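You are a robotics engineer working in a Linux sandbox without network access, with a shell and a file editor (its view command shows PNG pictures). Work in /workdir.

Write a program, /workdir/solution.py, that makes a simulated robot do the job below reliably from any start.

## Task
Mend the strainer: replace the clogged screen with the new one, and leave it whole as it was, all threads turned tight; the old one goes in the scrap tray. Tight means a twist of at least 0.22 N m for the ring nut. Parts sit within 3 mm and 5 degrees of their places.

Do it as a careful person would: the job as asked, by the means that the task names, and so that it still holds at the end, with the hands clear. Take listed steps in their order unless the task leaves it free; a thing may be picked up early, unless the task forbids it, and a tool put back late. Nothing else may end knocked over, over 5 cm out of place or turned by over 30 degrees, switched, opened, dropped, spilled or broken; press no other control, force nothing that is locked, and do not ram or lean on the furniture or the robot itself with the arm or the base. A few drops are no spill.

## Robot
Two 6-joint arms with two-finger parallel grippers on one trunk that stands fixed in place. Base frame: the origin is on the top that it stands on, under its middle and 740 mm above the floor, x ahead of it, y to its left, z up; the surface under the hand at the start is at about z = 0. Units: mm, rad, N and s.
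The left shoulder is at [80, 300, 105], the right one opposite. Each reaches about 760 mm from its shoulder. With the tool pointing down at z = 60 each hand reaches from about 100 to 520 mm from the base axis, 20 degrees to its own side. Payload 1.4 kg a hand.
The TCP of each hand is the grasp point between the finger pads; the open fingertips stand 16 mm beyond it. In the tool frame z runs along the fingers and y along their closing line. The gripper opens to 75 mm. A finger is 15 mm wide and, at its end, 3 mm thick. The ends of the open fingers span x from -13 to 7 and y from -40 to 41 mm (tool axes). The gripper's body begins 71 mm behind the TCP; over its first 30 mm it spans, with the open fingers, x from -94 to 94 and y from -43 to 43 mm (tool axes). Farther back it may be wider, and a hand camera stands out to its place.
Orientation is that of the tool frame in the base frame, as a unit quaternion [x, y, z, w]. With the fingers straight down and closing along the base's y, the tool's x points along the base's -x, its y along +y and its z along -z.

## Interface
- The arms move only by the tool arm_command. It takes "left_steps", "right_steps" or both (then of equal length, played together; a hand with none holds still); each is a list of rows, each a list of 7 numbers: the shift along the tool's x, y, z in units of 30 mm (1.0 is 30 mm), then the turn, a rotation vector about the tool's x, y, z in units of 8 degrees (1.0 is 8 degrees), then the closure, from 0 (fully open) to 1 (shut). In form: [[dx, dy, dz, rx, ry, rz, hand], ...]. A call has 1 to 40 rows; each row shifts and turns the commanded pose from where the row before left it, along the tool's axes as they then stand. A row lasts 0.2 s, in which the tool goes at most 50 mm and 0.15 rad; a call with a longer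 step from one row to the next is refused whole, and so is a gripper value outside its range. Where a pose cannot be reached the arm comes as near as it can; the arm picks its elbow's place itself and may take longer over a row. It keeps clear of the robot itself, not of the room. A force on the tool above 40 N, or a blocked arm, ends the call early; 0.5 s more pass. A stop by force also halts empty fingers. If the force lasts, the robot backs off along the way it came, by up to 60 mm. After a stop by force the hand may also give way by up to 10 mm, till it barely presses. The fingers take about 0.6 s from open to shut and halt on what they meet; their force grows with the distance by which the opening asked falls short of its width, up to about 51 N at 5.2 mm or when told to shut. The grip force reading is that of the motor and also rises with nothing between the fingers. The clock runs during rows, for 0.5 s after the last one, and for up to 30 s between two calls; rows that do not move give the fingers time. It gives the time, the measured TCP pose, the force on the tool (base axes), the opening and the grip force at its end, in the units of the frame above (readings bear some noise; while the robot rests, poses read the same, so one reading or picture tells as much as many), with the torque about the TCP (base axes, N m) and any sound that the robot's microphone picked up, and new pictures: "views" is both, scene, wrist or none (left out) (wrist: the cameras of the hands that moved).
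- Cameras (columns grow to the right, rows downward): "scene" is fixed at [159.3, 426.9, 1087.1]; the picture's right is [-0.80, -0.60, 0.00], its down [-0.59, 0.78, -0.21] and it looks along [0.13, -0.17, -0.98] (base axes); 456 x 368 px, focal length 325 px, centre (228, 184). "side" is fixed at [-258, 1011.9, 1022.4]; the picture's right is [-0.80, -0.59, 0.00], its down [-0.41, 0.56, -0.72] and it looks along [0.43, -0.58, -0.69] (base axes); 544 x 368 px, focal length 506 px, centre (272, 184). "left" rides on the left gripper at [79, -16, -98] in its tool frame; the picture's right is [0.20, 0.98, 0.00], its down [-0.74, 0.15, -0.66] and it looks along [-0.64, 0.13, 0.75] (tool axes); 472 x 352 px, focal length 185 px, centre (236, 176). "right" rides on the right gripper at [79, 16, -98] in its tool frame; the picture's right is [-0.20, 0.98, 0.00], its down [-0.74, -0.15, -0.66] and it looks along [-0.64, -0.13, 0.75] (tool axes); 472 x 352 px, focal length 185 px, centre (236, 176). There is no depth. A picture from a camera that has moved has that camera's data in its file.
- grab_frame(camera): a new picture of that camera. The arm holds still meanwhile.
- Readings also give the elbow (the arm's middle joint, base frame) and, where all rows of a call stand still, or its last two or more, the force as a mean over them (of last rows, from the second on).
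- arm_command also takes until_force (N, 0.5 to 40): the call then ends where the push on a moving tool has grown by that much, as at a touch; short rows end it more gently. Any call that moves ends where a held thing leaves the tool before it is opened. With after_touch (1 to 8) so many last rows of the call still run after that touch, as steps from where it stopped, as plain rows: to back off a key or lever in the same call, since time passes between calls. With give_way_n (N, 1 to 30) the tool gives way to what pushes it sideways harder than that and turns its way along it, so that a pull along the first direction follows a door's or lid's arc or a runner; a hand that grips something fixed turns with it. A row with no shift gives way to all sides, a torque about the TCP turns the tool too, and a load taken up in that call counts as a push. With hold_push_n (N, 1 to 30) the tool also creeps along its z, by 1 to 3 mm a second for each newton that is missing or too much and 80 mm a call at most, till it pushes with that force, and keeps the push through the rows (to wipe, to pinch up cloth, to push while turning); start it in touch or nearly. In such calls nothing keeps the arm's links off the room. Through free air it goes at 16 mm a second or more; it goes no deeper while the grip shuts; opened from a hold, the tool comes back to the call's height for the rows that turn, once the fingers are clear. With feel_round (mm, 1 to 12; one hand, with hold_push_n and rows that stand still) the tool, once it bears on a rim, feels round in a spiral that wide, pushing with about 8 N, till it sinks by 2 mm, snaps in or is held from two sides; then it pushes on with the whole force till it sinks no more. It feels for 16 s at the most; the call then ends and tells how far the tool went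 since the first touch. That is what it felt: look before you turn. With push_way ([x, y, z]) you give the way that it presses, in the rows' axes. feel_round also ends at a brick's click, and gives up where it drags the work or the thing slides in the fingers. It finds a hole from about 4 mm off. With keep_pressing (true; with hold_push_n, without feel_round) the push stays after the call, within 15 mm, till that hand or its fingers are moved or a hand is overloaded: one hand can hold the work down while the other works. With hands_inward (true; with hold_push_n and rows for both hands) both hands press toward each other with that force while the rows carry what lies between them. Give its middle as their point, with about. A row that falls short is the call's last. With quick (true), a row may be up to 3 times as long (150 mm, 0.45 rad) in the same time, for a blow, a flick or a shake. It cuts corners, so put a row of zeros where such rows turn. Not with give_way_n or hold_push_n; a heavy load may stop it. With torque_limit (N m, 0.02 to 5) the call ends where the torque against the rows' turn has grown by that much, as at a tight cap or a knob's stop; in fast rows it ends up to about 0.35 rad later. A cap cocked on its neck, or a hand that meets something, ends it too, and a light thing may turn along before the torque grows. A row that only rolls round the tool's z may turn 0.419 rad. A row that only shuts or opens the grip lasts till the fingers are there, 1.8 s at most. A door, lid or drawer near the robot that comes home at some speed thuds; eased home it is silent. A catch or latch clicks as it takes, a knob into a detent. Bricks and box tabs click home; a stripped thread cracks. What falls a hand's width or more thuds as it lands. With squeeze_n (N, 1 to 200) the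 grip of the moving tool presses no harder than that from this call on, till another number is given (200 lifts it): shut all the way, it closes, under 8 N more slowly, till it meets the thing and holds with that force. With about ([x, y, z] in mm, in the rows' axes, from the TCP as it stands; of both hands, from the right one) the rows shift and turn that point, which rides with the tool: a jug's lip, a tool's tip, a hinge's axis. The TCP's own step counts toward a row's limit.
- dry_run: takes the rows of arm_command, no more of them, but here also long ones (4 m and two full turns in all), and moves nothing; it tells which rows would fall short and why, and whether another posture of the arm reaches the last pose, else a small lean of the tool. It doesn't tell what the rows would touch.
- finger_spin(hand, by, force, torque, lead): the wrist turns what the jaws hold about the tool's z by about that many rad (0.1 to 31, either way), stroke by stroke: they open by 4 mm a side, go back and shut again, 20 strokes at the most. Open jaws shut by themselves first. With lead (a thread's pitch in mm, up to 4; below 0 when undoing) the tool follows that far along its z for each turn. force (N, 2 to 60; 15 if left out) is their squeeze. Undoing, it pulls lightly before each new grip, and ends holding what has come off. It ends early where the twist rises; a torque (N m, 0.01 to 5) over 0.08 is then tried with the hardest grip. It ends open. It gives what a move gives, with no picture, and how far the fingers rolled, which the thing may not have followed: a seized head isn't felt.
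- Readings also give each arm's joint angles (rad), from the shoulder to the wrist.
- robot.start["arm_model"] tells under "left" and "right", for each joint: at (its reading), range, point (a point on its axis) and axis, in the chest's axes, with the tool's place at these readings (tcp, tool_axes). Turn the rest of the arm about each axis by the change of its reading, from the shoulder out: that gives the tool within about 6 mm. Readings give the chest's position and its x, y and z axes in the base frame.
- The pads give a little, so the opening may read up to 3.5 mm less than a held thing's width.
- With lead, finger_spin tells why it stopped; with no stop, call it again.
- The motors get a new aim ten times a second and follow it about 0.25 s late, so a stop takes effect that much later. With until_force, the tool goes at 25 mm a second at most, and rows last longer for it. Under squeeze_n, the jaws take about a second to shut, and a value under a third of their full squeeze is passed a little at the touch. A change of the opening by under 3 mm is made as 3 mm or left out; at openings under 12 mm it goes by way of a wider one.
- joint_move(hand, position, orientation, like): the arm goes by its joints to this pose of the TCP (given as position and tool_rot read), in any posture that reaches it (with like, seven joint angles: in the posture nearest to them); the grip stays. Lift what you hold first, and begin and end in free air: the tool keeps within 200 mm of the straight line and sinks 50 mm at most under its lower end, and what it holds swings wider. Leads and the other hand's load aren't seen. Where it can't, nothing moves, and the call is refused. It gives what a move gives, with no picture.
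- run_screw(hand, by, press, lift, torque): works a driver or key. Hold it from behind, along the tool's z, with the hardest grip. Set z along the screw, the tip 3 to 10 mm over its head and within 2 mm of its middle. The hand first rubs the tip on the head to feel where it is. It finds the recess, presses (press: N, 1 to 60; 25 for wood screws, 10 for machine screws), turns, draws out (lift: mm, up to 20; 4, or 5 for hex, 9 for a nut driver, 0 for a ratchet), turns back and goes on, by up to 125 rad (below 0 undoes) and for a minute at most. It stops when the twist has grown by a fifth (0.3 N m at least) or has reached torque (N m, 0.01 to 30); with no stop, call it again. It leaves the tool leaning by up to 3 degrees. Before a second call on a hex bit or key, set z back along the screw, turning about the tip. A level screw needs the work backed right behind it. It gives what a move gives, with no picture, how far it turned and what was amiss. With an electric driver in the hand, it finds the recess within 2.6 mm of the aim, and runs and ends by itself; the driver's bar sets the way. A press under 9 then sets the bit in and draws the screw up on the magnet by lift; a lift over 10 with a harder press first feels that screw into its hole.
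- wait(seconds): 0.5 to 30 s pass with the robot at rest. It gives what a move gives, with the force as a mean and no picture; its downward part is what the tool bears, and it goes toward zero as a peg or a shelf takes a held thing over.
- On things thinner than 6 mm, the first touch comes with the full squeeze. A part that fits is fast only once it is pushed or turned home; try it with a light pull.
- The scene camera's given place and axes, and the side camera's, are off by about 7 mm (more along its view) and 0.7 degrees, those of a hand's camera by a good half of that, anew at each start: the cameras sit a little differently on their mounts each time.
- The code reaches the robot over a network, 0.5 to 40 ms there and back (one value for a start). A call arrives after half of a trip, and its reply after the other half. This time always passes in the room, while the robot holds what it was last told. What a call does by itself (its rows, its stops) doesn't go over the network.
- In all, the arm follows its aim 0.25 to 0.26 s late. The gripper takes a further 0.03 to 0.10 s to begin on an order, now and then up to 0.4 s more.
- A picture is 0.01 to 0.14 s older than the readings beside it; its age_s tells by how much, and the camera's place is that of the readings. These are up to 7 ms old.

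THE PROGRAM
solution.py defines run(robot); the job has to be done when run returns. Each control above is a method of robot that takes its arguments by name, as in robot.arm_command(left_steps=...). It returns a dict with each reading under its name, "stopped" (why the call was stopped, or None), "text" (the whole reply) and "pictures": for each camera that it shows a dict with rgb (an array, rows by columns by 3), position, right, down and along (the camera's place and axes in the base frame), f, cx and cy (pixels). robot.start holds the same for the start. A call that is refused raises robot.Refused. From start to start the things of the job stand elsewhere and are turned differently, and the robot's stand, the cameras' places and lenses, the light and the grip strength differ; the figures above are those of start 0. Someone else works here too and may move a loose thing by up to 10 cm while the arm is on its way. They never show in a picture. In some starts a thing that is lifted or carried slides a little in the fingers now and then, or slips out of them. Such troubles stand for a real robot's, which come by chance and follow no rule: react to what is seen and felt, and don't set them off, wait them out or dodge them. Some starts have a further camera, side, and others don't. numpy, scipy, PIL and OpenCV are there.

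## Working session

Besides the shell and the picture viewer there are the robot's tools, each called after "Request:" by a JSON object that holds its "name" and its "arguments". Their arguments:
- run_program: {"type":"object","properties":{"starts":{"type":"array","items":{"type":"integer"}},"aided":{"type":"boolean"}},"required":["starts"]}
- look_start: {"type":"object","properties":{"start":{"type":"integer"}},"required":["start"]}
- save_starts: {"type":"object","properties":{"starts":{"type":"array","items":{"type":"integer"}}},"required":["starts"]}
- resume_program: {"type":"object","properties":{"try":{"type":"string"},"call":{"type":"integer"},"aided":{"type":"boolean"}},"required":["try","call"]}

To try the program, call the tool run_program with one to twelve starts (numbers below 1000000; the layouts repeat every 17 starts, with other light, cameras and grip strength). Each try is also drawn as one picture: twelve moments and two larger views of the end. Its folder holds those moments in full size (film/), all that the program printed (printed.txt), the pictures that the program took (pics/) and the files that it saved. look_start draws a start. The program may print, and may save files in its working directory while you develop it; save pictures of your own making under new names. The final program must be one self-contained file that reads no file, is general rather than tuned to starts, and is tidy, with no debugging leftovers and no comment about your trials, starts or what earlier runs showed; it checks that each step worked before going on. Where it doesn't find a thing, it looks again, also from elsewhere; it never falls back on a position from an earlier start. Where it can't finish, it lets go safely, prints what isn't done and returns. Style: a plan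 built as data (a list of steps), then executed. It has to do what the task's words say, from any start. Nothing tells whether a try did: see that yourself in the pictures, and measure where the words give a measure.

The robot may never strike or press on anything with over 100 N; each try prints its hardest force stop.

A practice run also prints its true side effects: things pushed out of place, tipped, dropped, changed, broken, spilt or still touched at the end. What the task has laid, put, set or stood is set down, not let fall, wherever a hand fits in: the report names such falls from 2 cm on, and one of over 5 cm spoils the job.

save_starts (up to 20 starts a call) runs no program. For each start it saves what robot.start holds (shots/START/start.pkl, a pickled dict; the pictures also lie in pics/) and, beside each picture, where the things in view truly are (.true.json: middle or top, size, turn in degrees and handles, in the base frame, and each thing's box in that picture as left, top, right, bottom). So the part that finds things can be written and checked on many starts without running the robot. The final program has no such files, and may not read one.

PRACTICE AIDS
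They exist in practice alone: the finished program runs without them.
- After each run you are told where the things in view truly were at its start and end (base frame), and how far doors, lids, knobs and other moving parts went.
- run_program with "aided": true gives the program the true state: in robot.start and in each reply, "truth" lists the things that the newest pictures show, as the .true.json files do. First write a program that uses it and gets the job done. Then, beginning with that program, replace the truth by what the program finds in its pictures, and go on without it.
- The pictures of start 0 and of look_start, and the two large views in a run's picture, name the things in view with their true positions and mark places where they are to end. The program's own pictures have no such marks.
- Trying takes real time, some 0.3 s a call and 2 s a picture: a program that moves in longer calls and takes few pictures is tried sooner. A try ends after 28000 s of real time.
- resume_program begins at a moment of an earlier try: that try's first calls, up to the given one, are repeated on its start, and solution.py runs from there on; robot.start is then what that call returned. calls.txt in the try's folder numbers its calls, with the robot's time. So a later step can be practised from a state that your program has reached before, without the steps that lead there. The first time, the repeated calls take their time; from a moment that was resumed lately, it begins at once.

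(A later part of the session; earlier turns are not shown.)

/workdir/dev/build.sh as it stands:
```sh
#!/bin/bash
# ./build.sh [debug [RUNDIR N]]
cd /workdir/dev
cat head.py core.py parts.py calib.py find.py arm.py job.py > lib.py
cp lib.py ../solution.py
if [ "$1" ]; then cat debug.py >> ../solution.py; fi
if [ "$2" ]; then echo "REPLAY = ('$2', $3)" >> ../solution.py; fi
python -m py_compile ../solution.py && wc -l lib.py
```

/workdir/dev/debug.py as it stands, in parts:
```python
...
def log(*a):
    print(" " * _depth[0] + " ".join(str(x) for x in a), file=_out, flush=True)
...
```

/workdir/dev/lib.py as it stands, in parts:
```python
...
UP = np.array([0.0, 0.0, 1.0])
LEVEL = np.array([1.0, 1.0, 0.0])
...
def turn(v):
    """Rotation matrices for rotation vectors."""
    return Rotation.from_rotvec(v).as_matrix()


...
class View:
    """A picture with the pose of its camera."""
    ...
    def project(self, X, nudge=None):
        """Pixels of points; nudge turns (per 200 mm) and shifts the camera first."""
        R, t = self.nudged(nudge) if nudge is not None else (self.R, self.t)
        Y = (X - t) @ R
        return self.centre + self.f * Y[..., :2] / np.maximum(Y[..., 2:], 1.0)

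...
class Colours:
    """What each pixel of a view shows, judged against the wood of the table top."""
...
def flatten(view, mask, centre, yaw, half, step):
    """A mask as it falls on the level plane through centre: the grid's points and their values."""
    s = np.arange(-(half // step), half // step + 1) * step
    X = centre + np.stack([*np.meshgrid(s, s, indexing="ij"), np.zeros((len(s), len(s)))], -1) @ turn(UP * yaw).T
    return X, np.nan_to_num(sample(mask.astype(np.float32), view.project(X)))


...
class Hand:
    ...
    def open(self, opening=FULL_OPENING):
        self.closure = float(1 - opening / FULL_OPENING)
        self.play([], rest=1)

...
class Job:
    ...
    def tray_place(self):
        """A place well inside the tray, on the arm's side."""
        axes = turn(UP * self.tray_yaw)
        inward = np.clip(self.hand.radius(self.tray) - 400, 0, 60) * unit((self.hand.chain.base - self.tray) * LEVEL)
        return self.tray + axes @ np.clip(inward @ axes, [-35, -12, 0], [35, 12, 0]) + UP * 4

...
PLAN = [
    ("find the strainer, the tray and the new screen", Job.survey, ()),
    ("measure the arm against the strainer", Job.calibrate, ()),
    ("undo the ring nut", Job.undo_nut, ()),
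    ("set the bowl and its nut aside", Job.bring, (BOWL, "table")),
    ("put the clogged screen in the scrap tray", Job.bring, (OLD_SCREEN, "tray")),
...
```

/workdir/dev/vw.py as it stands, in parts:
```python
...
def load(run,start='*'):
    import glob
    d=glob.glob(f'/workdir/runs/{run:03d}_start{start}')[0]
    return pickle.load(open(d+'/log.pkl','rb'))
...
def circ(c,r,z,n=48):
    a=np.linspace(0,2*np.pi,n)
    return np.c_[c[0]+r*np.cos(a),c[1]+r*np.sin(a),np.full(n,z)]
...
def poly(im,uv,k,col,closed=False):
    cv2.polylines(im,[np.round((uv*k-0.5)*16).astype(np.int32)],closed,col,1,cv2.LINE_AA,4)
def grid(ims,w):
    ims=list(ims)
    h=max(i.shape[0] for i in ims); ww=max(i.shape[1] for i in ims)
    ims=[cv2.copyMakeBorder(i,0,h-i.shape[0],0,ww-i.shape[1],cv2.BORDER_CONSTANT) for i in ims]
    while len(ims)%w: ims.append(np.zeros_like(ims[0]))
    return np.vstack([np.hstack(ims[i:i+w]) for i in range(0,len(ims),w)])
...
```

```bash
cd /workdir/dev && cat job.py
```

```text
# ---------------------------------------------------------------- the job

Place = namedtuple("Place", "kind foot axis")    # kind: strainer, table, tray, hand (then in the tool frame) or lost


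def lean_of(axis):
    """The lean at which a direction in the tool frame stands upright."""
    return np.arctan2(-axis[0], -axis[2])


class Job:
    LEANS = (0.35, 0.45, 0.25, 0.55, 0.15, 0.65, 0.75, 0.05)

    def __init__(self, robot):
        self.robot = robot
        self.hands = [Hand(robot, side) for side in ("left", "right")]
        self.hand = self.hands[0]
        self.centre = self.yaw = self.tray = self.tray_yaw = self.bare = self.parking = None
        self.places = {}

    # ------------------------------------------------------------ getting about

    def held(self):
        return next((part for part, place in self.places.items() if place.kind == "hand"), None)

    def obstacles(self, without=None):
        """What stands on the top, as upright cylinders: rows of x, y, radius and height."""
        if self.centre is None:
            return np.array([[0, 0, 0, 0.0]])
        pipe, along = turn(UP * self.yaw)[:, 0], turn(UP * self.tray_yaw)
        rows = [(self.centre, NUT_R, NECK_TOP)] + [(self.centre + s * pipe, 19, 46) for s in (-70, -45, 45, 70)]
        rows += [(self.tray + along @ [s, t, 0], 42, TRAY[2]) for s in (-55, 0, 55) for t in (-30, 30)]
        for part, (kind, foot, axis) in self.places.items():
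            if part is not without and kind not in ("hand", "lost"):
                rows += [(foot + axis * s, part.width / 2, foot[2] + axis[2] * s + (1 - axis[2]) * part.width / 2)
                         for s in np.linspace(0, part.length, 4)]
                if part is BOWL:
                    rows.append((foot, NUT_R, foot[2] + 22 + 7 * (1 - axis[2])))
        return np.array([[*c[:2], r, top] for c, r, top in rows])

    def body(self):
        """Points on the hand and on what it holds (tool frame)."""
        X, part = hand_points(self.hand.read("finger_gap")), self.held()
        if part is None:
            return X
        _, foot, axis = self.places[part]
        a = np.arange(8) * np.pi / 4
        ring = np.c_[np.cos(a), np.sin(a), 0 * a] @ frame_of(axis).T
        return np.vstack([X, foot - axis * part.hang + ring * (NUT_R if part is BOWL else part.width / 2),
                          foot + axis * part.length + ring * part.width / 2])

    @staticmethod
    def gaps(X, obstacles):
        """How far points lie beside the obstacles, and how far above them."""
        return np.linalg.norm(X[:, None, :2] - obstacles[:, :2], axis=-1) - obstacles[:, 2], X[:, 2:] - obstacles[:, 3]

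    def clearance(self, P, R, opening, without):
        X = P + hand_points(opening) @ R.T
        return np.maximum(*self.gaps(X, self.obstacles(without))).min()

    def check_hold(self):
        part = self.held()
        if part is not None and self.hand.read("finger_gap") < part.width - 8:
            P, _ = self.hand.pose()
            self.places[part] = Place("lost", P * LEVEL, UP)
            raise Trouble(f"the {part.name} slipped out of the fingers")

    def go(self, poses):
        stopped = self.hand.follow(poses)
        self.check_hold()
        if stopped:
            raise Trouble(f"the arm {stopped}")

    def move(self, P, R, step=25.0):
        self.go(self.hand.line(P, R, step))

    def travel(self, P, R):
        """Go to a pose, rising over whatever is in the way and keeping off the arm's own base."""
        hand, body, obstacles = self.hand, self.body(), self.obstacles()
        way = [hand.pose()] + hand.line(P, R)
        if np.linalg.norm((P - way[0][0]) * LEVEL) > 40:
            hand.trim = np.zeros((2, 3))
        least = min(hand.radius(way[0][0]), hand.radius(P))
        way = [(p + (p - hand.chain.base) * LEVEL * max(0, least / hand.radius(p) - 1), r) for p, r in way]
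        heights = []
        for p, r in way:
            beside, above = self.gaps(p + body @ r.T, obstacles)
            camera = hand.camera_from_shoulder(p, r)
            over_shoulder = np.sqrt(100 ** 2 - camera[:2] @ camera[:2]) - camera[2] if np.hypot(*camera[:2]) < 100 else 0
            heights.append(p[2] + np.max(20 - above[beside < 25], initial=max(over_shoulder, 0)))
        heights = [max(heights[max(0, k - 1):k + 2]) for k in range(len(way))]
        upright = lambda p, r, low, high: [(p * LEVEL + UP * z, r) for z in np.linspace(low, high, int(abs(high - low) // 20) + 2)[1:]]
        self.go(upright(*way[0], way[0][0][2], heights[0]) + [(p * LEVEL + UP * z, r) for (p, r), z in zip(way[1:], heights[1:])]
                + upright(P, R, heights[-1], P[2]))

    def step_aside(self, hand, heading=1.75):
        """Draw a hand up and back, and swing it to its own side."""
        way = 1 if hand.side == "left" else -1
        P = hand.chain.base + turn(UP * way * heading) @ [200, 0, 200]
        working, self.hand = self.hand, hand
        try:
            here = hand.pose()[0]
            if self.centre is None and here[2] < 170:
                self.move(here * LEVEL + UP * 200 - 15 * unit((here - hand.chain.base) * LEVEL), hand.axes_at(here, 0.35))
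            self.travel(P, hand.axes_at(P, 0.35))
        finally:
            self.hand = working

    # ------------------------------------------------------------ looking from above

    def overhead(self):
        view = View(self.robot.grab_frame(camera="scene")["pictures"]["scene"])
        table = opened(Colours(view).table, 3)
        self.scene, self.bare = view, table if self.bare is None else self.bare | table
        return view

    def overheads(self):
        """Overhead views, with the arm out of the way in one place after another."""
        yield self.overhead()
        for heading in (1.75, -1.0, 0.5):
            self.step_aside(self.hand, heading)
            yield self.overhead()

    def patches(self, view, part):
        """Where the overhead view has the part's colour on the table top, largest patch first."""
        scale = view.f / view.t[2]
        size = int(60 * scale) | 1
        top = cv2.morphologyEx(self.bare.astype(np.uint8), cv2.MORPH_CLOSE, cv2.getStructuringElement(cv2.MORPH_ELLIPSE, (size, size)))
        mask = getattr(Colours(view), part.colour) & (top > 0)
        return [view.at_height(uv, 10 if part is BOWL else 60) * LEVEL for uv in blobs(mask, 40 * scale ** 2)]

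    def survey(self):
        self.overhead()
        for hand in self.hands:
            self.step_aside(hand)
        strainer, tray, screen = (0,), (0,), None
        for view in self.overheads():
            strainer = max(strainer, find_strainer(view), key=lambda found: found[0])
            tray = max(tray, find_tray(view), key=lambda found: found[0])
            screen = next(iter(self.patches(view, NEW_SCREEN)), screen)
            if strainer[0] > 1.6 and tray[0] > 0.8 and screen is not None:
                break
        if strainer[0] < 1.35 or tray[0] < 0.5 or screen is None:
            raise Trouble("the overhead camera doesn't show the strainer, the tray and the new screen")
        (_, self.centre, self.yaw), (_, self.tray, self.tray_yaw) = strainer, tray
        self.hand = min(self.hands, key=lambda hand: hand.radius(self.centre))
        self.places = {part: Place("strainer", self.centre + UP * part.seat, UP) for part in (BOWL, OLD_SCREEN)}
        self.places[NEW_SCREEN] = Place("table", screen, UP)

    def keep_track(self):
        """Note loose things that have been moved, as far as the arm lets them be seen."""
        view = self.overhead()
        score, tray, yaw = find_tray(view, self.tray)
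        if score > 0.8:
            self.tray, self.tray_yaw = tray, yaw
        for part in (NEW_SCREEN, BOWL):
            kind, foot, axis = self.places[part]
            seen = sorted(self.patches(view, part), key=lambda p: np.linalg.norm(p - foot))
            if kind == "table" and seen and 30 < np.linalg.norm(seen[0] - foot) < 140:
                self.places[part] = Place(kind, seen[0], axis)

    # ------------------------------------------------------------ looking from the hand

    def sight(self, nut_top=None, view=None, start=None):
        """Look at the strainer and learn from it where the hand truly is; gives the view, or None."""
        hand, calibration = self.hand, self.hand.calibration
        view = view or hand.look()
        height = 131 if any(place.kind == "strainer" for place in self.places.values()) else NECK_TOP
        doubt = 4 * calibration.doubt(*hand.reading())
        for reaches in ((8, 4, 2), (14, 9, 5, 3, 2))[start is not None:]:
            nudge, information, agree = fit_camera(view, self.centre, self.yaw, height, nut_top, doubt, reaches, start)
            count, share = agree.get("plate", (0, 0))
            if count >= 25 and share > 0.7:
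                calibration.learn(*hand.reading(), *view.nudged(nudge), information)
                return hand.placed(view.picture)
        return None

    def first_sight(self):
        """Find the camera's place from the fingers, then the strainer from its red nut."""
        hand, calibration = self.hand, self.hand.calibration
        picture = hand.look().picture
        mount, share = fit_mount(View(picture, calibration.mount_R, calibration.mount_t), hand.side, hand.read("finger_gap"))
        if share > 0.5:
            calibration.mount_t = mount
        view = hand.placed(picture)
        nut = self.centre + UP * (NUT_TOP - 10)
        for uv in sorted(blobs(Colours(view).red, 150), key=lambda uv: np.linalg.norm(uv - view.project(nut)))[:2]:
            start = np.r_[200 * np.cross(unit(view.rays(uv)), unit(nut - view.t)), 0, 0, 0]
            if self.sight(NUT_TOP, view, start):
                return True
        return False

    def calibrate(self):
        hand = self.hand
        outward = unit((self.centre - hand.chain.base) * LEVEL)
        for back, roll in ((45, 0), (25, 0.5), (25, -0.5)):
            if not hand.calibration.views:
                self.travel(self.centre - min(back, hand.radius(self.centre) - 160) * outward + UP * 205, hand.axes_at(self.centre, 0.35, roll))
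                self.first_sight()
        if not hand.calibration.views:
            raise Trouble("the hand's camera doesn't find the strainer")
        for roll in (0.7, -0.7, 0):
            R = hand.axes_at(self.centre, 0.2, roll)
            self.move(self.centre + 15 * R[:, 0] * LEVEL + UP * 172, R)
            self.sight(NUT_TOP)
        if len(hand.calibration.views) < 3:
            raise Trouble("too few views of the strainer's plate")

    def seated_height(self, part):
        """Height of the foot of a part's outline in the strainer, or None if it isn't seen there."""
        view = self.sight() or self.hand.look()
        prior = lambda foot, axis: np.r_[(foot - self.centre - UP * part.seat) / [0.3, 0.3, 30], (axis - UP) / 0.005]
        fits = [fit_part(view, part.colour, part.profiles[-1:], self.centre + UP * (part.seat + rise), UP, prior, (5, 3, 2))
                for rise in (-6, 0, 6, 12, 20)]
        foot, _, (_, share) = max(fits, key=lambda fit: fit[2][0])
        return foot[2] if share > 0.5 and np.linalg.norm((foot - self.centre)[:2]) < 3.5 else None

    def spot(self, part):
        """Measure a part that stands on the top near its known place; gives whether it was seen."""
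        view, known = self.hand.look(), self.places[part].foot
        top = part.profiles[-1][-1][1]
        guesses = [known] + [view.at_height(uv, top - 6) * LEVEL for uv in blobs(opened(getattr(Colours(view), part.colour), 3), 60)]
        best = 0.4
        for guess in guesses:
            if np.linalg.norm(guess - known) < 130:
                prior = lambda foot, axis: np.r_[(foot - guess * LEVEL) / [30, 30, 1.5], (axis - UP) / 0.01]
                foot, axis, (count, share) = fit_part(view, part.colour, part.profiles, guess, UP, prior, (12, 7, 4, 2))
                if share > best and count > 30 and abs(foot[2]) < 12 and axis[2] > 0.98:
                    best, self.places[part] = share, Place("table", foot, UP)
        return best > 0.4

    def measure_hold(self, view):
        """Where the held part sits in the fingers now."""
        part = self.held()
        _, foot, axis = self.places[part]
        P, R = self.hand.pose()
        view = View(view.picture, R.T @ view.R, R.T @ (view.t - P))
        foot = foot - axis * part.hang
        reach, offset = -foot @ axis, np.cross(foot, axis)[1]

        def prior(f, a):
            return np.array([f[1] / 0.7, a[1] / 0.01, (np.cross(f, a)[1] - offset) / 1.0,
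                             (-f @ a - reach) / 3, np.cross(a, axis)[1] / 0.05])

        fits = []
        for tilt, slide in ((0, 0), (0, 8), (0.15, 0), (-0.15, 0), (0.15, 10), (-0.15, 10), (0, 16), (0.3, 5), (-0.3, 5)):
            swing = turn([0, tilt, 0])
            fits.append(fit_part(view, part.colour, part.profiles, swing @ (foot - slide * axis), swing @ axis, prior))
            if fits[-1][2][1] > 0.7:
                break
        foot, axis, (_, share) = max(fits, key=lambda fit: fit[2][1])
        if share < 0.4:
            raise Trouble(f"the {part.name} can't be made out in the fingers")
        self.places[part] = Place("hand", foot + axis * part.hang, axis)

    # ------------------------------------------------------------ the nut

    def nut_pose(self, top, roll):
        return self.centre + UP * (top - 3), self.hand.axes_at(self.centre, 0, roll)

    def stroke(self, top, rise, start, end, **options):
        count = int(np.ceil(abs(end - start) / 0.125))
        return self.hand.follow([self.nut_pose(top + rise * k, start + (end - start) * k)
                                 for k in np.arange(1, count + 1) / count], **options)

    def come_over_strainer(self):
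        self.travel(self.centre + UP * 165, self.hand.axes_at(self.centre, 0.25))

    def reach_nut(self, top, roll):
        self.move(self.centre + UP * 112, self.hand.axes_at(self.centre, 0.1))
        self.sight()
        self.hand.settle(self.centre + UP * 112, self.hand.axes_at(self.centre, 0.1), within=2)
        self.move(*self.nut_pose(top, roll))
        self.hand.settle(*self.nut_pose(top, roll), within=1.5)

    def grip_nut(self, squeeze):
        if abs(self.hand.shut(squeeze) - 2 * NUT_R) > 4.5:
            raise Trouble("the fingers didn't close on the nut")

    def leave_nut(self):
        self.hand.open()
        self.move(self.centre + UP * 112, self.hand.axes_at(self.centre, 0.1))
        self.move(self.centre + UP * 160, self.hand.axes_at(self.centre, 0.25))

    def nut_top(self):
        foot = self.seated_height(BOWL)
        if foot is None:
            raise Trouble("the nut isn't seen on the strainer")
        return foot + NUT_H

    def twist(self):
        """The torque that resists tightening."""
        return self.hand.read("ft_torque")[2]

    def nut_lifts(self):
        low = self.hand.pose()[0][2]
        self.hand.nudge(UP * 13)
        risen = self.hand.pose()[0][2] - low
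        self.hand.nudge(UP * -13)
        return risen > 3.5

    def undo_nut(self):
        self.keep_track()
        self.come_over_strainer()
        top, rise, squeeze = self.nut_top(), PITCH * SWING / np.pi, 50
        self.reach_nut(top, -SWING)
        for _ in range(16):
            self.grip_nut(squeeze)
            self.stroke(top, rise, -SWING, SWING)
            top, squeeze = min(top + rise, NUT_LOOSE), 50 if self.twist() < -0.3 else 25
            if top > NUT_LOOSE - 1.2 and self.nut_lifts():
                return self.leave_nut()
            self.hand.open()
            self.stroke(top, 0, SWING, -SWING, rest=0)
        raise Trouble("the nut doesn't come off its thread")

    def snug(self, friction):
        """Turn on in small steps; gives whether the nut holds against the full twist."""
        for _ in range(12):
            P, R = self.hand.pose()
            roll = turn_between(R, self.hand.axes_at(self.centre, 0))[2]
            if roll < -SWING - 0.45:
                break
            self.hand.nudge(np.zeros(3), UP * -0.035, rest=2, squeeze_n=40)
            if self.twist() - friction > TIGHT:
                self.hand.play([], rest=2)
                if self.twist() - friction > TIGHT:
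                    return True
        return False

    def tighten_nut(self):
        self.come_over_strainer()
        top, rise, free = self.nut_top(), PITCH * SWING / np.pi, []
        self.reach_nut(top, SWING)
        for _ in range(16):
            self.grip_nut(22)
            stopped = self.stroke(top - 2, -rise, SWING, -SWING, torque_limit=0.25)
            friction = float(np.median(free)) if free else 0.1
            if stopped or self.twist() > friction + 0.15:
                if self.snug(max(friction, 0)):
                    break
            else:
                free.append(self.twist())
            top = max(top - rise, NUT_TOP)
            self.hand.open()
            self.move(*self.nut_pose(top, SWING))
        else:
            raise Trouble("the nut doesn't get tight")
        self.leave_nut()
        if self.nut_top() > NUT_TOP + 2.5:
            self.undo_nut()
            raise Trouble("the nut bound before it was home")

    # ------------------------------------------------------------ taking parts

    def holding_pose(self, foot, roll=0.0):
        """The pose that has the held part upright with its foot at a point."""
        _, offset, axis = self.places[self.held()]
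        R = self.hand.axes_at(foot, lean_of(axis), roll)
        return foot - R @ offset, R

    def can_serve(self, foot, part, lean, rise, roll=0.0):
        """Whether the hand reaches a standing part, from this far above it too."""
        R = self.hand.axes_at(foot, lean, roll)
        return all(self.hand.reaches(foot + UP * (part.grip + z), R) for z in (0, rise))

    def choose_grip(self, part, foot, goal):
        """Lean and roll with which the hand has room at the part, and reaches the goal as well."""
        choices = []
        for roll in (0, 0.4, -0.4, 0.8, -0.8, 1.2, -1.2):
            for lean in self.LEANS:
                room = self.clearance(foot + UP * part.grip, self.hand.axes_at(foot, lean, roll), FULL_OPENING, part)
                choices.append((-min(room, 15), len(choices), lean, roll))
        serves = {}
        for _, _, lean, roll in sorted(choices):
            if lean not in serves:
                serves[lean] = self.can_serve(goal, part, lean, 90 if part is BOWL else 62)
            if serves[lean] and self.can_serve(foot, part, lean, 90 if part is BOWL else 62, roll):
                return lean, roll
        raise Trouble(f"the {part.name} is out of reach")

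    def close_on(self, part):
        _, foot, axis = self.places[part]
        if abs(self.hand.shut(25) - part.width + 1) > 3.5:
            raise Trouble(f"the fingers didn't close on the {part.name}")
        P, R = self.hand.pose()
        self.places[part] = Place("hand", (foot - P) @ R * [1, 0, 1], unit(axis @ R * [1, 0, 1]))

    def take_out(self, part, goal):
        foot = self.places[part].foot
        lean, roll = self.choose_grip(part, foot, goal)
        P, R = foot + UP * part.grip, self.hand.axes_at(foot, lean, roll)
        self.travel(self.centre + UP * 160, R)
        self.sight()
        self.move(P, R)
        self.hand.settle(P, R)
        self.close_on(part)
        self.move(P + UP * 24, R, step=4)
        for _ in range(4):
            if self.hand.pose()[0][2] > P[2] + 9:
                return self.move(P + UP * (90 if part is BOWL else 45), R, step=10)
            self.hand.nudge(UP * 6)
            self.check_hold()
        self.move(P, R)
        self.places[part] = Place("strainer", foot, UP)
        raise Trouble(f"the {part.name} is stuck in the strainer")

    def search(self, part):
        """Find a part that isn't where it was."""
        last = self.places[part].foot
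        self.places[part] = Place("lost", last, UP)
        for view in self.overheads():
            seen = self.patches(view, part)
            if seen:
                self.places[part] = Place("table", min(seen, key=lambda p: np.linalg.norm(p - last)), UP)
                return
        raise Trouble(f"the {part.name} is nowhere to be seen")

    def pick_up(self, part, goal):
        self.withdraw()
        for _ in range(4):
            if self.places[part].kind == "lost":
                self.search(part)
            foot = self.places[part].foot * LEVEL
            lean, roll = self.choose_grip(part, foot, goal)
            R = self.hand.axes_at(foot, lean, roll)
            self.travel(foot + UP * (part.grip + 75), R)
            for rise, slack in ((42, 30), (0, 12), (0, 6)):
                if not self.spot(part):
                    self.places[part] = Place("lost", foot, UP)
                    break
                moved, foot = np.linalg.norm((self.places[part].foot - foot)[:2]), self.places[part].foot
                if moved > slack:
                    break
                P = foot + UP * (part.grip + rise)
                if slack > 6:
                    self.move(P, R)
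                if not rise:
                    self.hand.settle(P, R, within=1.5)
            else:
                self.close_on(part)
                return self.move(P + UP * 30, R, step=10)
            self.withdraw()
        raise Trouble(f"the {part.name} isn't where it was seen")

    # ------------------------------------------------------------ setting parts down

    def foot_height(self):
        P, R = self.hand.pose()
        return (P + R @ self.places[self.held()].foot)[2]

    def lower(self, foot, roll=0.0, halt=-np.inf):
        """Lower the held part over a point till it bears on something or is down to halt; gives its foot's height."""
        P, _ = self.holding_pose(foot, roll)
        heights, steered = [self.foot_height()], np.zeros(3)
        while heights[-1] > foot[2] - 12 and len(heights) < 40:
            if heights[-1] < halt or len(heights) > 3 and heights[-3] - heights[-1] < 3:
                return heights[-1]
            steer = np.clip(steered + 0.6 * (P - self.hand.pose()[0]) * LEVEL, -6, 6) - steered
            steered += steer
            self.hand.nudge(steer - UP * 4)
            self.check_hold()
            heights.append(self.foot_height())
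        raise Trouble(f"the {self.held().name} met nothing to stand on")

    def release(self, kind, opening=FULL_OPENING):
        part = self.held()
        P, R = self.hand.pose()
        _, foot, _ = self.places[part]
        self.hand.nudge(UP * np.clip((self.hand.reading()[1] - self.hand.aim_p)[2] - 1, 0, 25), rest=0)
        self.check_hold()
        self.places[part] = Place(kind, self.centre + UP * part.seat if kind == "strainer" else (P + R @ foot) * LEVEL, UP)
        self.hand.open(opening)
        self.move(P + UP * (part.length - part.grip + 35), R, step=12)

    def withdraw(self):
        """Open the empty hand and lift it clear."""
        if self.hand.closure:
            self.hand.open()
        P, R = self.hand.pose()
        beside, above = self.gaps(P + self.body() @ R.T, self.obstacles())
        rise = max(np.max(20 - above[beside < 25], initial=0), 120 - P[2])
        if rise > 0:
            self.hand.follow(self.hand.line(P + UP * rise, R, 15))

    def free_place(self, part, leans):
        """A bare place on the top near the strainer, with room for the hand."""
        X, bare = flatten(self.scene, self.bare, self.centre, 0, 420, 10)
        room = cv2.distanceTransform((bare > 0.5).astype(np.uint8), cv2.DIST_L2, 5).ravel() * 10
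        X = X.reshape(-1, 3)
        apart = self.gaps(X, self.obstacles(part))[0].min(1)
        cost = (np.linalg.norm(X - self.centre, axis=1) + 0.5 * np.abs(self.hand.radius(X) - 300)
                - 3 * np.minimum(room, 90) - 3 * np.minimum(apart, 110))
        usable = np.flatnonzero((room > 45) & (apart > 55) & (np.abs(self.hand.radius(X) - 310) < 130)
                                & (np.linalg.norm(X, axis=1) > 180))
        for foot in X[usable[np.argsort(cost[usable])]]:
            for lean in leans:
                if (self.clearance(foot + UP * part.grip, self.hand.axes_at(foot, lean), FULL_OPENING, part) > 25
                        and self.can_serve(foot, part, lean, 80)):
                    return foot
        raise Trouble("there is no free place on the top")

    def tray_place(self):
        """A place well inside the tray, on the arm's side."""
        axes = turn(UP * self.tray_yaw)
        inward = np.clip(self.hand.radius(self.tray) - 400, 0, 60) * unit((self.hand.chain.base - self.tray) * LEVEL)
        return self.tray + axes @ np.clip(inward @ axes, [-35, -12, 0], [35, 12, 0]) + UP * 4

    def park(self, part):
        foot = self.free_place(part, [lean_of(self.places[part].axis)])
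        self.travel(*self.holding_pose(foot + UP * 40))
        self.measure_hold(self.hand.look())
        self.move(*self.holding_pose(foot + UP * 18))
        self.lower(foot)
        self.release("table")

    def discard(self, part):
        for _ in range(3):
            foot = self.tray_place()
            self.travel(*self.holding_pose(foot + UP * 60))
            expected = self.tray
            self.keep_track()
            score, tray, yaw = find_tray(self.hand.look(), self.tray)
            if score > 0.75 and np.linalg.norm(tray - expected) > 25:
                self.tray, self.tray_yaw = tray, yaw
            if np.linalg.norm(self.tray - expected) < 15:
                break
        self.move(*self.holding_pose(foot + UP * 26))
        if self.lower(foot) > 22:
            raise Trouble(f"the {part.name} didn't reach the floor of the tray")
        self.release("tray", 55)

    def aim_at_seat(self, height):
        self.measure_hold(self.sight() or self.hand.look())
        self.hand.settle(*self.holding_pose(self.centre + UP * height))

    def fit(self, part):
        clear, near = (140, 80) if part is BOWL else (85, 70)
        self.travel(*self.holding_pose(self.centre + UP * clear))
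        for offset in ((0, 0), (0, 0), (2.5, 0), (-2.5, 0), (0, 2.5), (0, -2.5)):
            seat = self.centre + [*offset, part.seat]
            self.aim_at_seat(clear)
            if self.lower(seat, halt=near) < near:
                self.aim_at_seat(self.foot_height())
                self.lower(seat)
                self.hand.nudge(UP * -8)
                self.check_hold()
                if self.foot_height() < part.seat + 4.5:
                    break
            self.move(*self.holding_pose(self.centre + UP * clear), step=8)
        else:
            raise Trouble(f"the {part.name} doesn't go home")
        self.release("strainer")
        self.come_over_strainer()
        height = self.seated_height(part)
        if height is None or abs(height - (NUT_LOOSE - NUT_H if part is BOWL else part.seat)) > 3:
            raise Trouble(f"the {part.name} doesn't sit in its place")

    # ------------------------------------------------------------ the steps

    def bring(self, part, goal):
        if self.held() is None:
            self.keep_track()
            target = {"table": lambda: self.free_place(part, self.LEANS[:3]), "tray": self.tray_place,
                      "strainer": lambda: self.centre + UP * part.seat}[goal]()
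            (self.take_out if self.places[part].kind == "strainer" else self.pick_up)(part, target)
        {"table": self.park, "tray": self.discard, "strainer": self.fit}[goal](part)

    def stand_clear(self):
        self.step_aside(self.hand)

    def recover(self):
        """After a trouble: set down what is held, and lift the hand clear."""
        try:
            self.check_hold()
            if self.held() is not None:
                self.park(self.held())
        except Trouble as trouble:
            print(trouble)
        if self.held() is None:
            self.withdraw()


PLAN = [
    ("find the strainer, the tray and the new screen", Job.survey, ()),
    ("measure the arm against the strainer", Job.calibrate, ()),
    ("undo the ring nut", Job.undo_nut, ()),
    ("set the bowl and its nut aside", Job.bring, (BOWL, "table")),
    ("put the clogged screen in the scrap tray", Job.bring, (OLD_SCREEN, "tray")),
    ("fit the new screen", Job.bring, (NEW_SCREEN, "strainer")),
    ("put the bowl and its nut back", Job.bring, (BOWL, "strainer")),
    ("turn the ring nut tight", Job.tighten_nut, ()),
    ("take the hand away", Job.stand_clear, ()),
]
ATTEMPTS = 4


def run(robot):
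    job = Job(robot)
    for index, (name, step, arguments) in enumerate(PLAN):
        for _ in range(ATTEMPTS):
            try:
                step(job, *arguments)
                break
            except (Trouble, robot.Refused) as trouble:
                print(f"{name}: {trouble}")
                job.recover()
        else:
            print("Not done:", "; ".join(later for later, _, _ in PLAN[index:]))
            return
    print("The strainer is mended.")
```

```bash
cd /workdir/dev && cat debug.py ana.py vw.py x5.py x6.py; ls ../runs | tail -30
```

```text
# ---- development logging (not part of the final program)
import pickle, functools, traceback, time
np.set_printoptions(suppress=True, linewidth=250, precision=1)
LOG = []
_out = open("log.txt", "w")
_depth = [0]
def log(*a):
    print(" " * _depth[0] + " ".join(str(x) for x in a), file=_out, flush=True)
def _fmt(x):
    if isinstance(x, Part): return x.name
    if isinstance(x, Place): return "%s%s%s" % (x.kind, x.foot, np.degrees(x.axis))
    if isinstance(x, View): return "view"
    if isinstance(x, np.ndarray): return str(x) if x.ndim == 1 else "R"
    if isinstance(x, (float, np.floating)): return "%.2f" % x
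    if isinstance(x, (tuple, list)): return "(" + ",".join(_fmt(v) for v in x[:8]) + ")"
    if isinstance(x, dict): return "{" + ",".join("%s:%s" % (_fmt(k), _fmt(v)) for k, v in x.items()) + "}"
    if isinstance(x, Hand): return x.side
    return str(x)
def _brief(r):
    return " ".join("%s%s y%s t%s" % (o["name"][:4], [int(v) for v in o["centre"]], int(o["yaw"]), o["tilt"]) for o in r.get("truth", []) if "centre" in o and o["name"] not in ("leaflet",))
JOB = []
def _wrap(name):
    f = getattr(Job, name)
    @functools.wraps(f)
    def g(self, *a, **k):
        JOB[:] = [self]; before = dict(self.places)
        log(">", name, *map(_fmt, a)); _depth[0] += 1
        try:
            r = f(self, *a, **k)
        except Trouble as e:
            log("! Trouble", e); raise
        finally:
            _depth[0] -= 1
        ch = {p: v for p, v in self.places.items() if before.get(p) is not v}
        if r is not None or ch: log("<", name, _fmt(r), _fmt(ch) if ch else "")
        return r
    setattr(Job, name, g)
for _n in list(vars(Job)):
    if callable(getattr(Job, _n)) and _n not in ("__init__", "held", "obstacles", "body", "gaps", "clearance", "check_hold", "go", "move", "overheads", "overhead", "nut_pose", "stroke", "twist", "holding_pose", "can_serve", "foot_height", "grip_nut", "patches") and not _n.startswith("_"):
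        _wrap(_n)
PLAN[:] = [(n, getattr(Job, s.__name__), a) for n, s, a in PLAN]
_fc, _fp = fit_camera, fit_part
def fit_camera(*a, **k):
    r = _fc(*a, **k); log("  cam", r[0], _fmt(r[2])); return r
def fit_part(*a, **k):
    r = _fp(*a, **k); log("  part", r[0], np.degrees(r[1]), _fmt(r[2])); return r
class Recorder:
    def __init__(self, robot, fed=()):
        self.robot, self.start, self.Refused, self.fed = robot, robot.start, robot.Refused, list(fed)
    def __getattr__(self, name):
        def call(**k):
            r = self.fed.pop(0) if self.fed else dict(getattr(self.robot, name)(**k))
            LOG.append((name, {a: b for a, b in k.items() if "steps" not in a}, None, r))
            if name == "grab_frame":
                log(len(LOG), "look", k["camera"], _brief(r))
            elif JOB:
                H = [h for h in JOB[0].hands if h.side + "_steps" in k][0]; old, H.reply = H.reply, r
                P, R = H.pose(); q, p, _ = H.reading(); H.reply = old
                log(len(LOG), "t%.0f" % r["clock"], "n%d" % len(k[H.side + "_steps"]), "P", P, "lag", p - H.aim_p, "F", r[H.side + "_force"], "Tz", r[H.side + "_ft_torque"][2], "gap", r[H.side + "_finger_gap"], r["stopped"] or "",
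                    *[l for l in r["text"].split("\n") if not l.startswith(("left_", "right_", "clock", "chest", "left joints", "right joints", "taken", "stopped"))])
            return r
        return call
_run = run
REPLAY = None
def run(robot):
    rec = Recorder(robot)
    if REPLAY:
        start, L = pickle.load(open("/workdir/runs/%s/log.pkl" % REPLAY[0], "rb"))
        rec.start, rec.fed = start, [l[3] for l in L[:REPLAY[1]]]
    try:
        _run(rec)
    except Exception:
        log(traceback.format_exc()); print(traceback.format_exc()[-600:])
    finally:
        pickle.dump((dict(rec.start), LOG), open("log.pkl", "wb"))
import sys,glob,re,pickle,numpy as np
np.set_printoptions(suppress=True,precision=1,linewidth=200)
def nums(s): return np.array([float(x) for x in re.findall(r'-?\d+\.?\d*',s)])
for run in sys.argv[1:]:
  for d in sorted(glob.glob(f'/workdir/runs/{int(run):03d}_start*'),key=lambda d:int(d.split('start')[1])):
    txt=open(d+'/log.txt').read(); out=[]
    last={}
    for l in txt.split('\n'):
        m=re.match(r'\s*(\d+) look',l)
        if m:
            for n,c,y,t in re.findall(r'(\w{4})\[([^\]]*)\] y(-?\d+) t(\d+)',l):
                c=nums(c); rest=c[2]<45 or int(t)>20
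                if n in last and last[n][1] and rest and np.linalg.norm(c-last[n][0])>4 and n!='ring': out.append(f'MOVE@{m.group(1)} {n} {last[n][0]}->{c} t{t}')
                if int(t)>6 and n!='ring': out.append(f'TILT@{m.group(1)} {n} {c} {t}')
                last[n]=(c,rest)
    hold=None;dev=[]
    for m in re.finditer(r'< (close_on|measure_hold) None \{(.*?):hand(\[.*?\])(\[.*?\])',txt):
        v=np.r_[nums(m.group(3)),nums(m.group(4))]
        if m.group(1)=='measure_hold':
            dd=v-hold
            if np.abs(dd[:3]).max()>2.5 or abs(dd[3])>2.5: out.append(f'SLIDE {m.group(2)} {dd[[0,1,2,3]]}')
        hold=v
    F=np.array([np.linalg.norm(nums(x)) for x in re.findall(r' F (\[.*?\])',txt)])
    grips=re.findall(r'< choose_grip (\S+)',txt)
    low=re.findall(r'< lower (\S+)',txt); tops=re.findall(r'< nut_top (\S+)',txt)
    tr=sorted(set(re.findall(r'! Trouble (.*)',txt)))
    nos=len(re.findall(r'> sight',txt))-len(re.findall(r'< sight view',txt))
    fin=re.findall(r'Tz (\S+) gap \S+\s*\n\s*< snug True',txt)
    print(d.split('/')[-1],'Fmax %.0f'%F.max(),''.join(g for g in grips if g!='(0.35,0)'),'low',*[round(float(x)) for x in low],'top',*tops,'Tz',*fin,'nosight',nos,tr or '','short' if 'out of reach' in txt else '',*out)
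import pickle,cv2,numpy as np
def load(run,start='*'):
    import glob
    d=glob.glob(f'/workdir/runs/{run:03d}_start{start}')[0]
    return pickle.load(open(d+'/log.pkl','rb'))
def proj(p,X):
    X=np.atleast_2d(X)-p['position']
    z=X@p['along']
    return np.c_[p['cx']+p['f']*(X@p['right'])/z, p['cy']+p['f']*(X@p['down'])/z]
def circ(c,r,z,n=48):
    a=np.linspace(0,2*np.pi,n)
    return np.c_[c[0]+r*np.cos(a),c[1]+r*np.sin(a),np.full(n,z)]
def big(rgb,k=2,gamma=1.0):
    im=cv2.resize(np.ascontiguousarray(rgb[...,::-1]),None,fx=k,fy=k,interpolation=cv2.INTER_CUBIC)
    if gamma!=1: im=(255*(im/255.)**gamma).astype(np.uint8)
    return im
def poly(im,uv,k,col,closed=False):
    cv2.polylines(im,[np.round((uv*k-0.5)*16).astype(np.int32)],closed,col,1,cv2.LINE_AA,4)
def grid(ims,w):
    ims=list(ims)
    h=max(i.shape[0] for i in ims); ww=max(i.shape[1] for i in ims)
    ims=[cv2.copyMakeBorder(i,0,h-i.shape[0],0,ww-i.shape[1],cv2.BORDER_CONSTANT) for i in ims]
    while len(ims)%w: ims.append(np.zeros_like(ims[0]))
    return np.vstack([np.hstack(ims[i:i+w]) for i in range(0,len(ims),w)])
def back(p,uv,z):
    uv=np.atleast_2d(uv).astype(float)
    d=p['along']+np.outer((uv[:,0]-p['cx'])/p['f'],p['right'])+np.outer((uv[:,1]-p['cy'])/p['f'],p['down'])
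    t=(z-p['position'][2])/d[:,2]
    return p['position']+d*t[:,None]
def shot(s):
    import json
    return pickle.load(open(f'/workdir/shots/{s}/start.pkl','rb'))
def true(s):
    import json
    return {o['name']:o for o in json.load(open(f'/workdir/shots/{s}/pics/000_scene.true.json'))['things'] if 'centre' in o}
def ortho(p,c,z,half=120,res=0.5,yaw=0):
    g=np.arange(-half,half,res)+res/2
    U,V=np.meshgrid(g,g)
    ca,sa=np.cos(yaw),np.sin(yaw)
    X=np.c_[(c[0]+ca*U+sa*V).ravel(),(c[1]+sa*U-ca*V).ravel(),np.full(U.size,z)]
    uv=proj(p,X).astype(np.float32)-0.5
    return cv2.remap(np.ascontiguousarray(p['rgb'][...,::-1]),uv[:,0].reshape(U.shape),uv[:,1].reshape(U.shape),cv2.INTER_CUBIC)

def _run(robot):
    job = Job(robot); rng = np.random.default_rng(int(robot.start["pictures"]["scene"]["rgb"].sum()))
    job.survey(); job.calibrate(); job.undo_nut(); H = job.hand; data = []
    def drop(part, P, R):
        go = job.go
        def dropping(poses):
            k = int(rng.integers(1, len(poses)))
            aims = [H.aim_for(*p)[:2] for p in poses]
            real = robot.arm_command
            class Fake:
                def arm_command(self, left_steps, **o):
                    return real(left_steps=[r[:6] + [1.0 if i < k else 0.0] for i, r in enumerate(left_steps)], **o)
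            H.robot = Fake(); H.play(aims, 3); H.robot = robot; H.closure = 0.0
        job.go = dropping; job.travel(P, R); job.go = go
        job.places[part] = Place("lost", P * LEVEL, UP); job.withdraw(); H.play([], rest=10)
    goal = job.free_place(BOWL, job.LEANS[:3]); job.take_out(BOWL, goal); drop(BOWL, *job.holding_pose(goal + UP * 40))
    goal = job.tray_place(); job.take_out(OLD_SCREEN, goal); drop(OLD_SCREEN, *job.holding_pose(goal + UP * 60))
    try:
        goal = job.centre + UP * 44; job.pick_up(NEW_SCREEN, goal); drop(NEW_SCREEN, *job.holding_pose(goal + UP * 41))
    except Trouble as e: print(e)
    job.step_aside(H); view = job.overhead(); truth = LOG[-1][3]["truth"]
    offset = job.centre - np.array([o for o in robot.start["truth"] if o["name"] == "ring nut"][0]["centre"]) * LEVEL
    data.append(("scene", view.picture, view.R, view.t, truth, offset))
    print([(o["name"][:5], [int(v) for v in o["centre"]], o["tilt"]) for o in truth if o["name"] in ("screen", "strainer bowl", "ring nut", "clogged screen")])
    for o in truth:
        if o["name"] in ("screen", "strainer bowl", "clogged screen") and o["centre"][2] > -5:
            for roll, z in ((0, 150), (0.8, 120)):
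                P = np.array(o["centre"]) * LEVEL + offset + UP * (z + (o["centre"][2] > 60) * 40)
                R = next((H.axes_at(P, l, roll) for l in (0.2, 0.35, 0.5, 0.65) if H.reaches(P, H.axes_at(P, l, roll))), None)
                if R is not None:
                    try: job.travel(P + UP * 30, R); job.move(P, R)
                    except Trouble: pass
                    v = H.look(); data.append((o["name"], v.picture, v.R, v.t, LOG[-1][3]["truth"], offset))
    pickle.dump((data, job.centre, job.yaw, job.tray, job.tray_yaw), open("drops.pkl", "wb"))
import vw,cv2,glob,pickle,numpy as np
from lib import *
ims=[];ims2=[]
for f in sorted(glob.glob('../runs/018_start*/drops.pkl')):
    data,*_=pickle.load(open(f,'rb'))
    for name,pic,R,t,truth,off in data[1:]:
        v=View(pic,R,t); o=[o for o in truth if o['name']==name]
        if not o: continue
        u=v.project(np.array(o[0]['centre'])+off).astype(int)
        crop=cv2.getRectSubPix(pic['rgb'],(150,130),tuple(map(float,u)))
        (ims if name=='strainer bowl' else ims2 if name=='clogged screen' else []).append(vw.big(crop,1.6))
cv2.imwrite('../view/a.png',vw.grid(ims+ims2[:12],7))
016_start300012
016_start3003
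016_start4004
016_start5005
016_start6006
016_start70007
016_start80008
016_start90009
017_start19
017_start20
017_start21
017_start22
017_start23
017_start24
017_start25
017_start26
017_start27
017_start28
017_start300012
017_start5005
018_start0
018_start10
018_start13
018_start2
018_start3
018_start5
018_start6
018_start7
018_start8
018_start9
```

```bash
cd /workdir/dev && ./build.sh && cmp ../solution.py ../keep/v1.py && echo same; python ana.py $(ls -d ../runs/017_* | sed 's#../runs/##') 2>&1 | head -60
```

```text
1237 lib.py
same
Traceback (most recent call last):
  File "/workdir/dev/ana.py", line 5, in <module>
    for d in sorted(glob.glob(f'/workdir/runs/{int(run):03d}_start*'),key=lambda d:int(d.split('start')[1])):
                                               ~~~^^^^^
ValueError: invalid literal for int() with base 10: '017_start19'
```

```bash
cd /workdir/dev && nproc && cat > t_disc.py <<'E'
import sys,glob,pickle,numpy as np
from multiprocessing import Pool
import lib
from lib import *
class Done(Exception): pass
class Feed:
    class Refused(Exception): pass
    def __init__(s,d):
        s.start,s.L=pickle.load(open(d+'/log.pkl','rb')); s.k=0
    def __getattr__(s,name):
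        def call(**k):
            n,kk,_,r=s.L[s.k]; s.k+=1
            if n!=name or kk.get('camera')!=k.get('camera'): raise Done('diverged %d'%s.k)
            return r
        return call
def one(d):
    rob=Feed(d); out=[]
    class J(Job):
        def discard(self,part):
            look=self.hand.look
            def lk():
                v=look(); out.append((d,v.picture,v.R,v.t,self.tray_place(),self.tray,self.tray_yaw)); raise Done('ok')
            self.hand.look=lk
            Job.discard(self,part)
    job=J(rob)
    try:
        for n,s,a in PLAN: getattr(job,s.__name__)(*a)
    except (Done,Trouble) as e: print(d,e)
    return out
if __name__=='__main__':
    ds=sorted(glob.glob('../runs/01[67]_start*'))
    R=sum(Pool(4).map(one,ds),[])
    pickle.dump(R,open('/tmp/trayviews.pkl','wb'))
E
time OMP_NUM_THREADS=1 python t_disc.py 2>&1 | tail -30
```

```text
2
../runs/016_start300012 the fingers didn't close on the nut
../runs/016_start3003 the fingers didn't close on the nut
../runs/016_start6006 diverged 97
../runs/016_start70007 ok
../runs/017_start23 ok
../runs/017_start24 ok
../runs/016_start4004 the fingers didn't close on the nut
../runs/016_start5005 the fingers didn't close on the nut
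../runs/017_start19 ok
../runs/017_start20 ok
../runs/017_start27 ok
../runs/017_start28 ok
../runs/016_start100010 the fingers didn't close on the nut
../runs/016_start1001 ok
../runs/017_start21 ok
../runs/017_start22 ok
../runs/017_start300012 ok
../runs/017_start5005 ok
real	0m31.047s
user	0m59.666s
sys	0m0.697s
```

```bash
cd /workdir/dev && cat > t_disc2.py <<'E'
import pickle,vw,cv2,numpy as np
from lib import *
R=pickle.load(open('/tmp/trayviews.pkl','rb'))
ims=[]
for d,pic,Rm,t,foot,tray,yaw in R:
    v=View(pic,Rm,t); c=Colours(v)
    sh=lambda m,z,f=foot:flatten(v,m,f*LEVEL+UP*z,0,18,2)[1].mean()
    print(d[8:],*['%.2f/%.2f'%(sh(c.table,z),sh(c.yellow,z)) for z in (4,40)])
    im=pic['rgb'][...,::-1].copy()
    for z in (4,40): vw.poly(im,v.project(vw.circ(foot,20,z)),1,(255,0,255))
    for z in (4,40): vw.poly(im,v.project(tray+UP*z+np.array([[85,60,0],[85,-60,0],[-85,-60,0],[-85,60,0]])@turn(UP*yaw).T),1,(255,0,0),True)
    m=np.dstack([c.table*255,c.yellow*255,c.yellow*255]).astype(np.uint8)
    ims+=[cv2.resize(np.hstack([im,m]),None,fx=.55,fy=.55)]
cv2.imwrite('../view/a.png',vw.grid(ims,3))
E
python t_disc2.py
```

```text
016_start1001 0.00/1.00 0.04/0.91
016_start200011 0.00/1.00 0.07/0.85
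016_start70007 0.00/1.00 0.08/0.73
016_start80008 0.00/1.00 0.08/0.77
016_start90009 0.00/1.00 0.03/0.97
017_start19 0.00/1.00 0.02/0.88
017_start20 0.00/1.00 0.08/0.85
017_start21 0.00/1.00 0.03/0.90
017_start22 0.00/1.00 0.00/0.96
017_start23 0.00/1.00 0.03/0.89
017_start24 0.00/1.00 0.09/0.82
017_start25 0.00/1.00 0.11/0.82
017_start26 0.00/1.00 0.00/0.95
017_start27 0.00/1.00 0.13/0.75
017_start28 1.00/0.00 0.88/0.00
017_start300012 0.00/1.00 0.07/0.82
017_start5005 0.00/1.00 0.14/0.79
```

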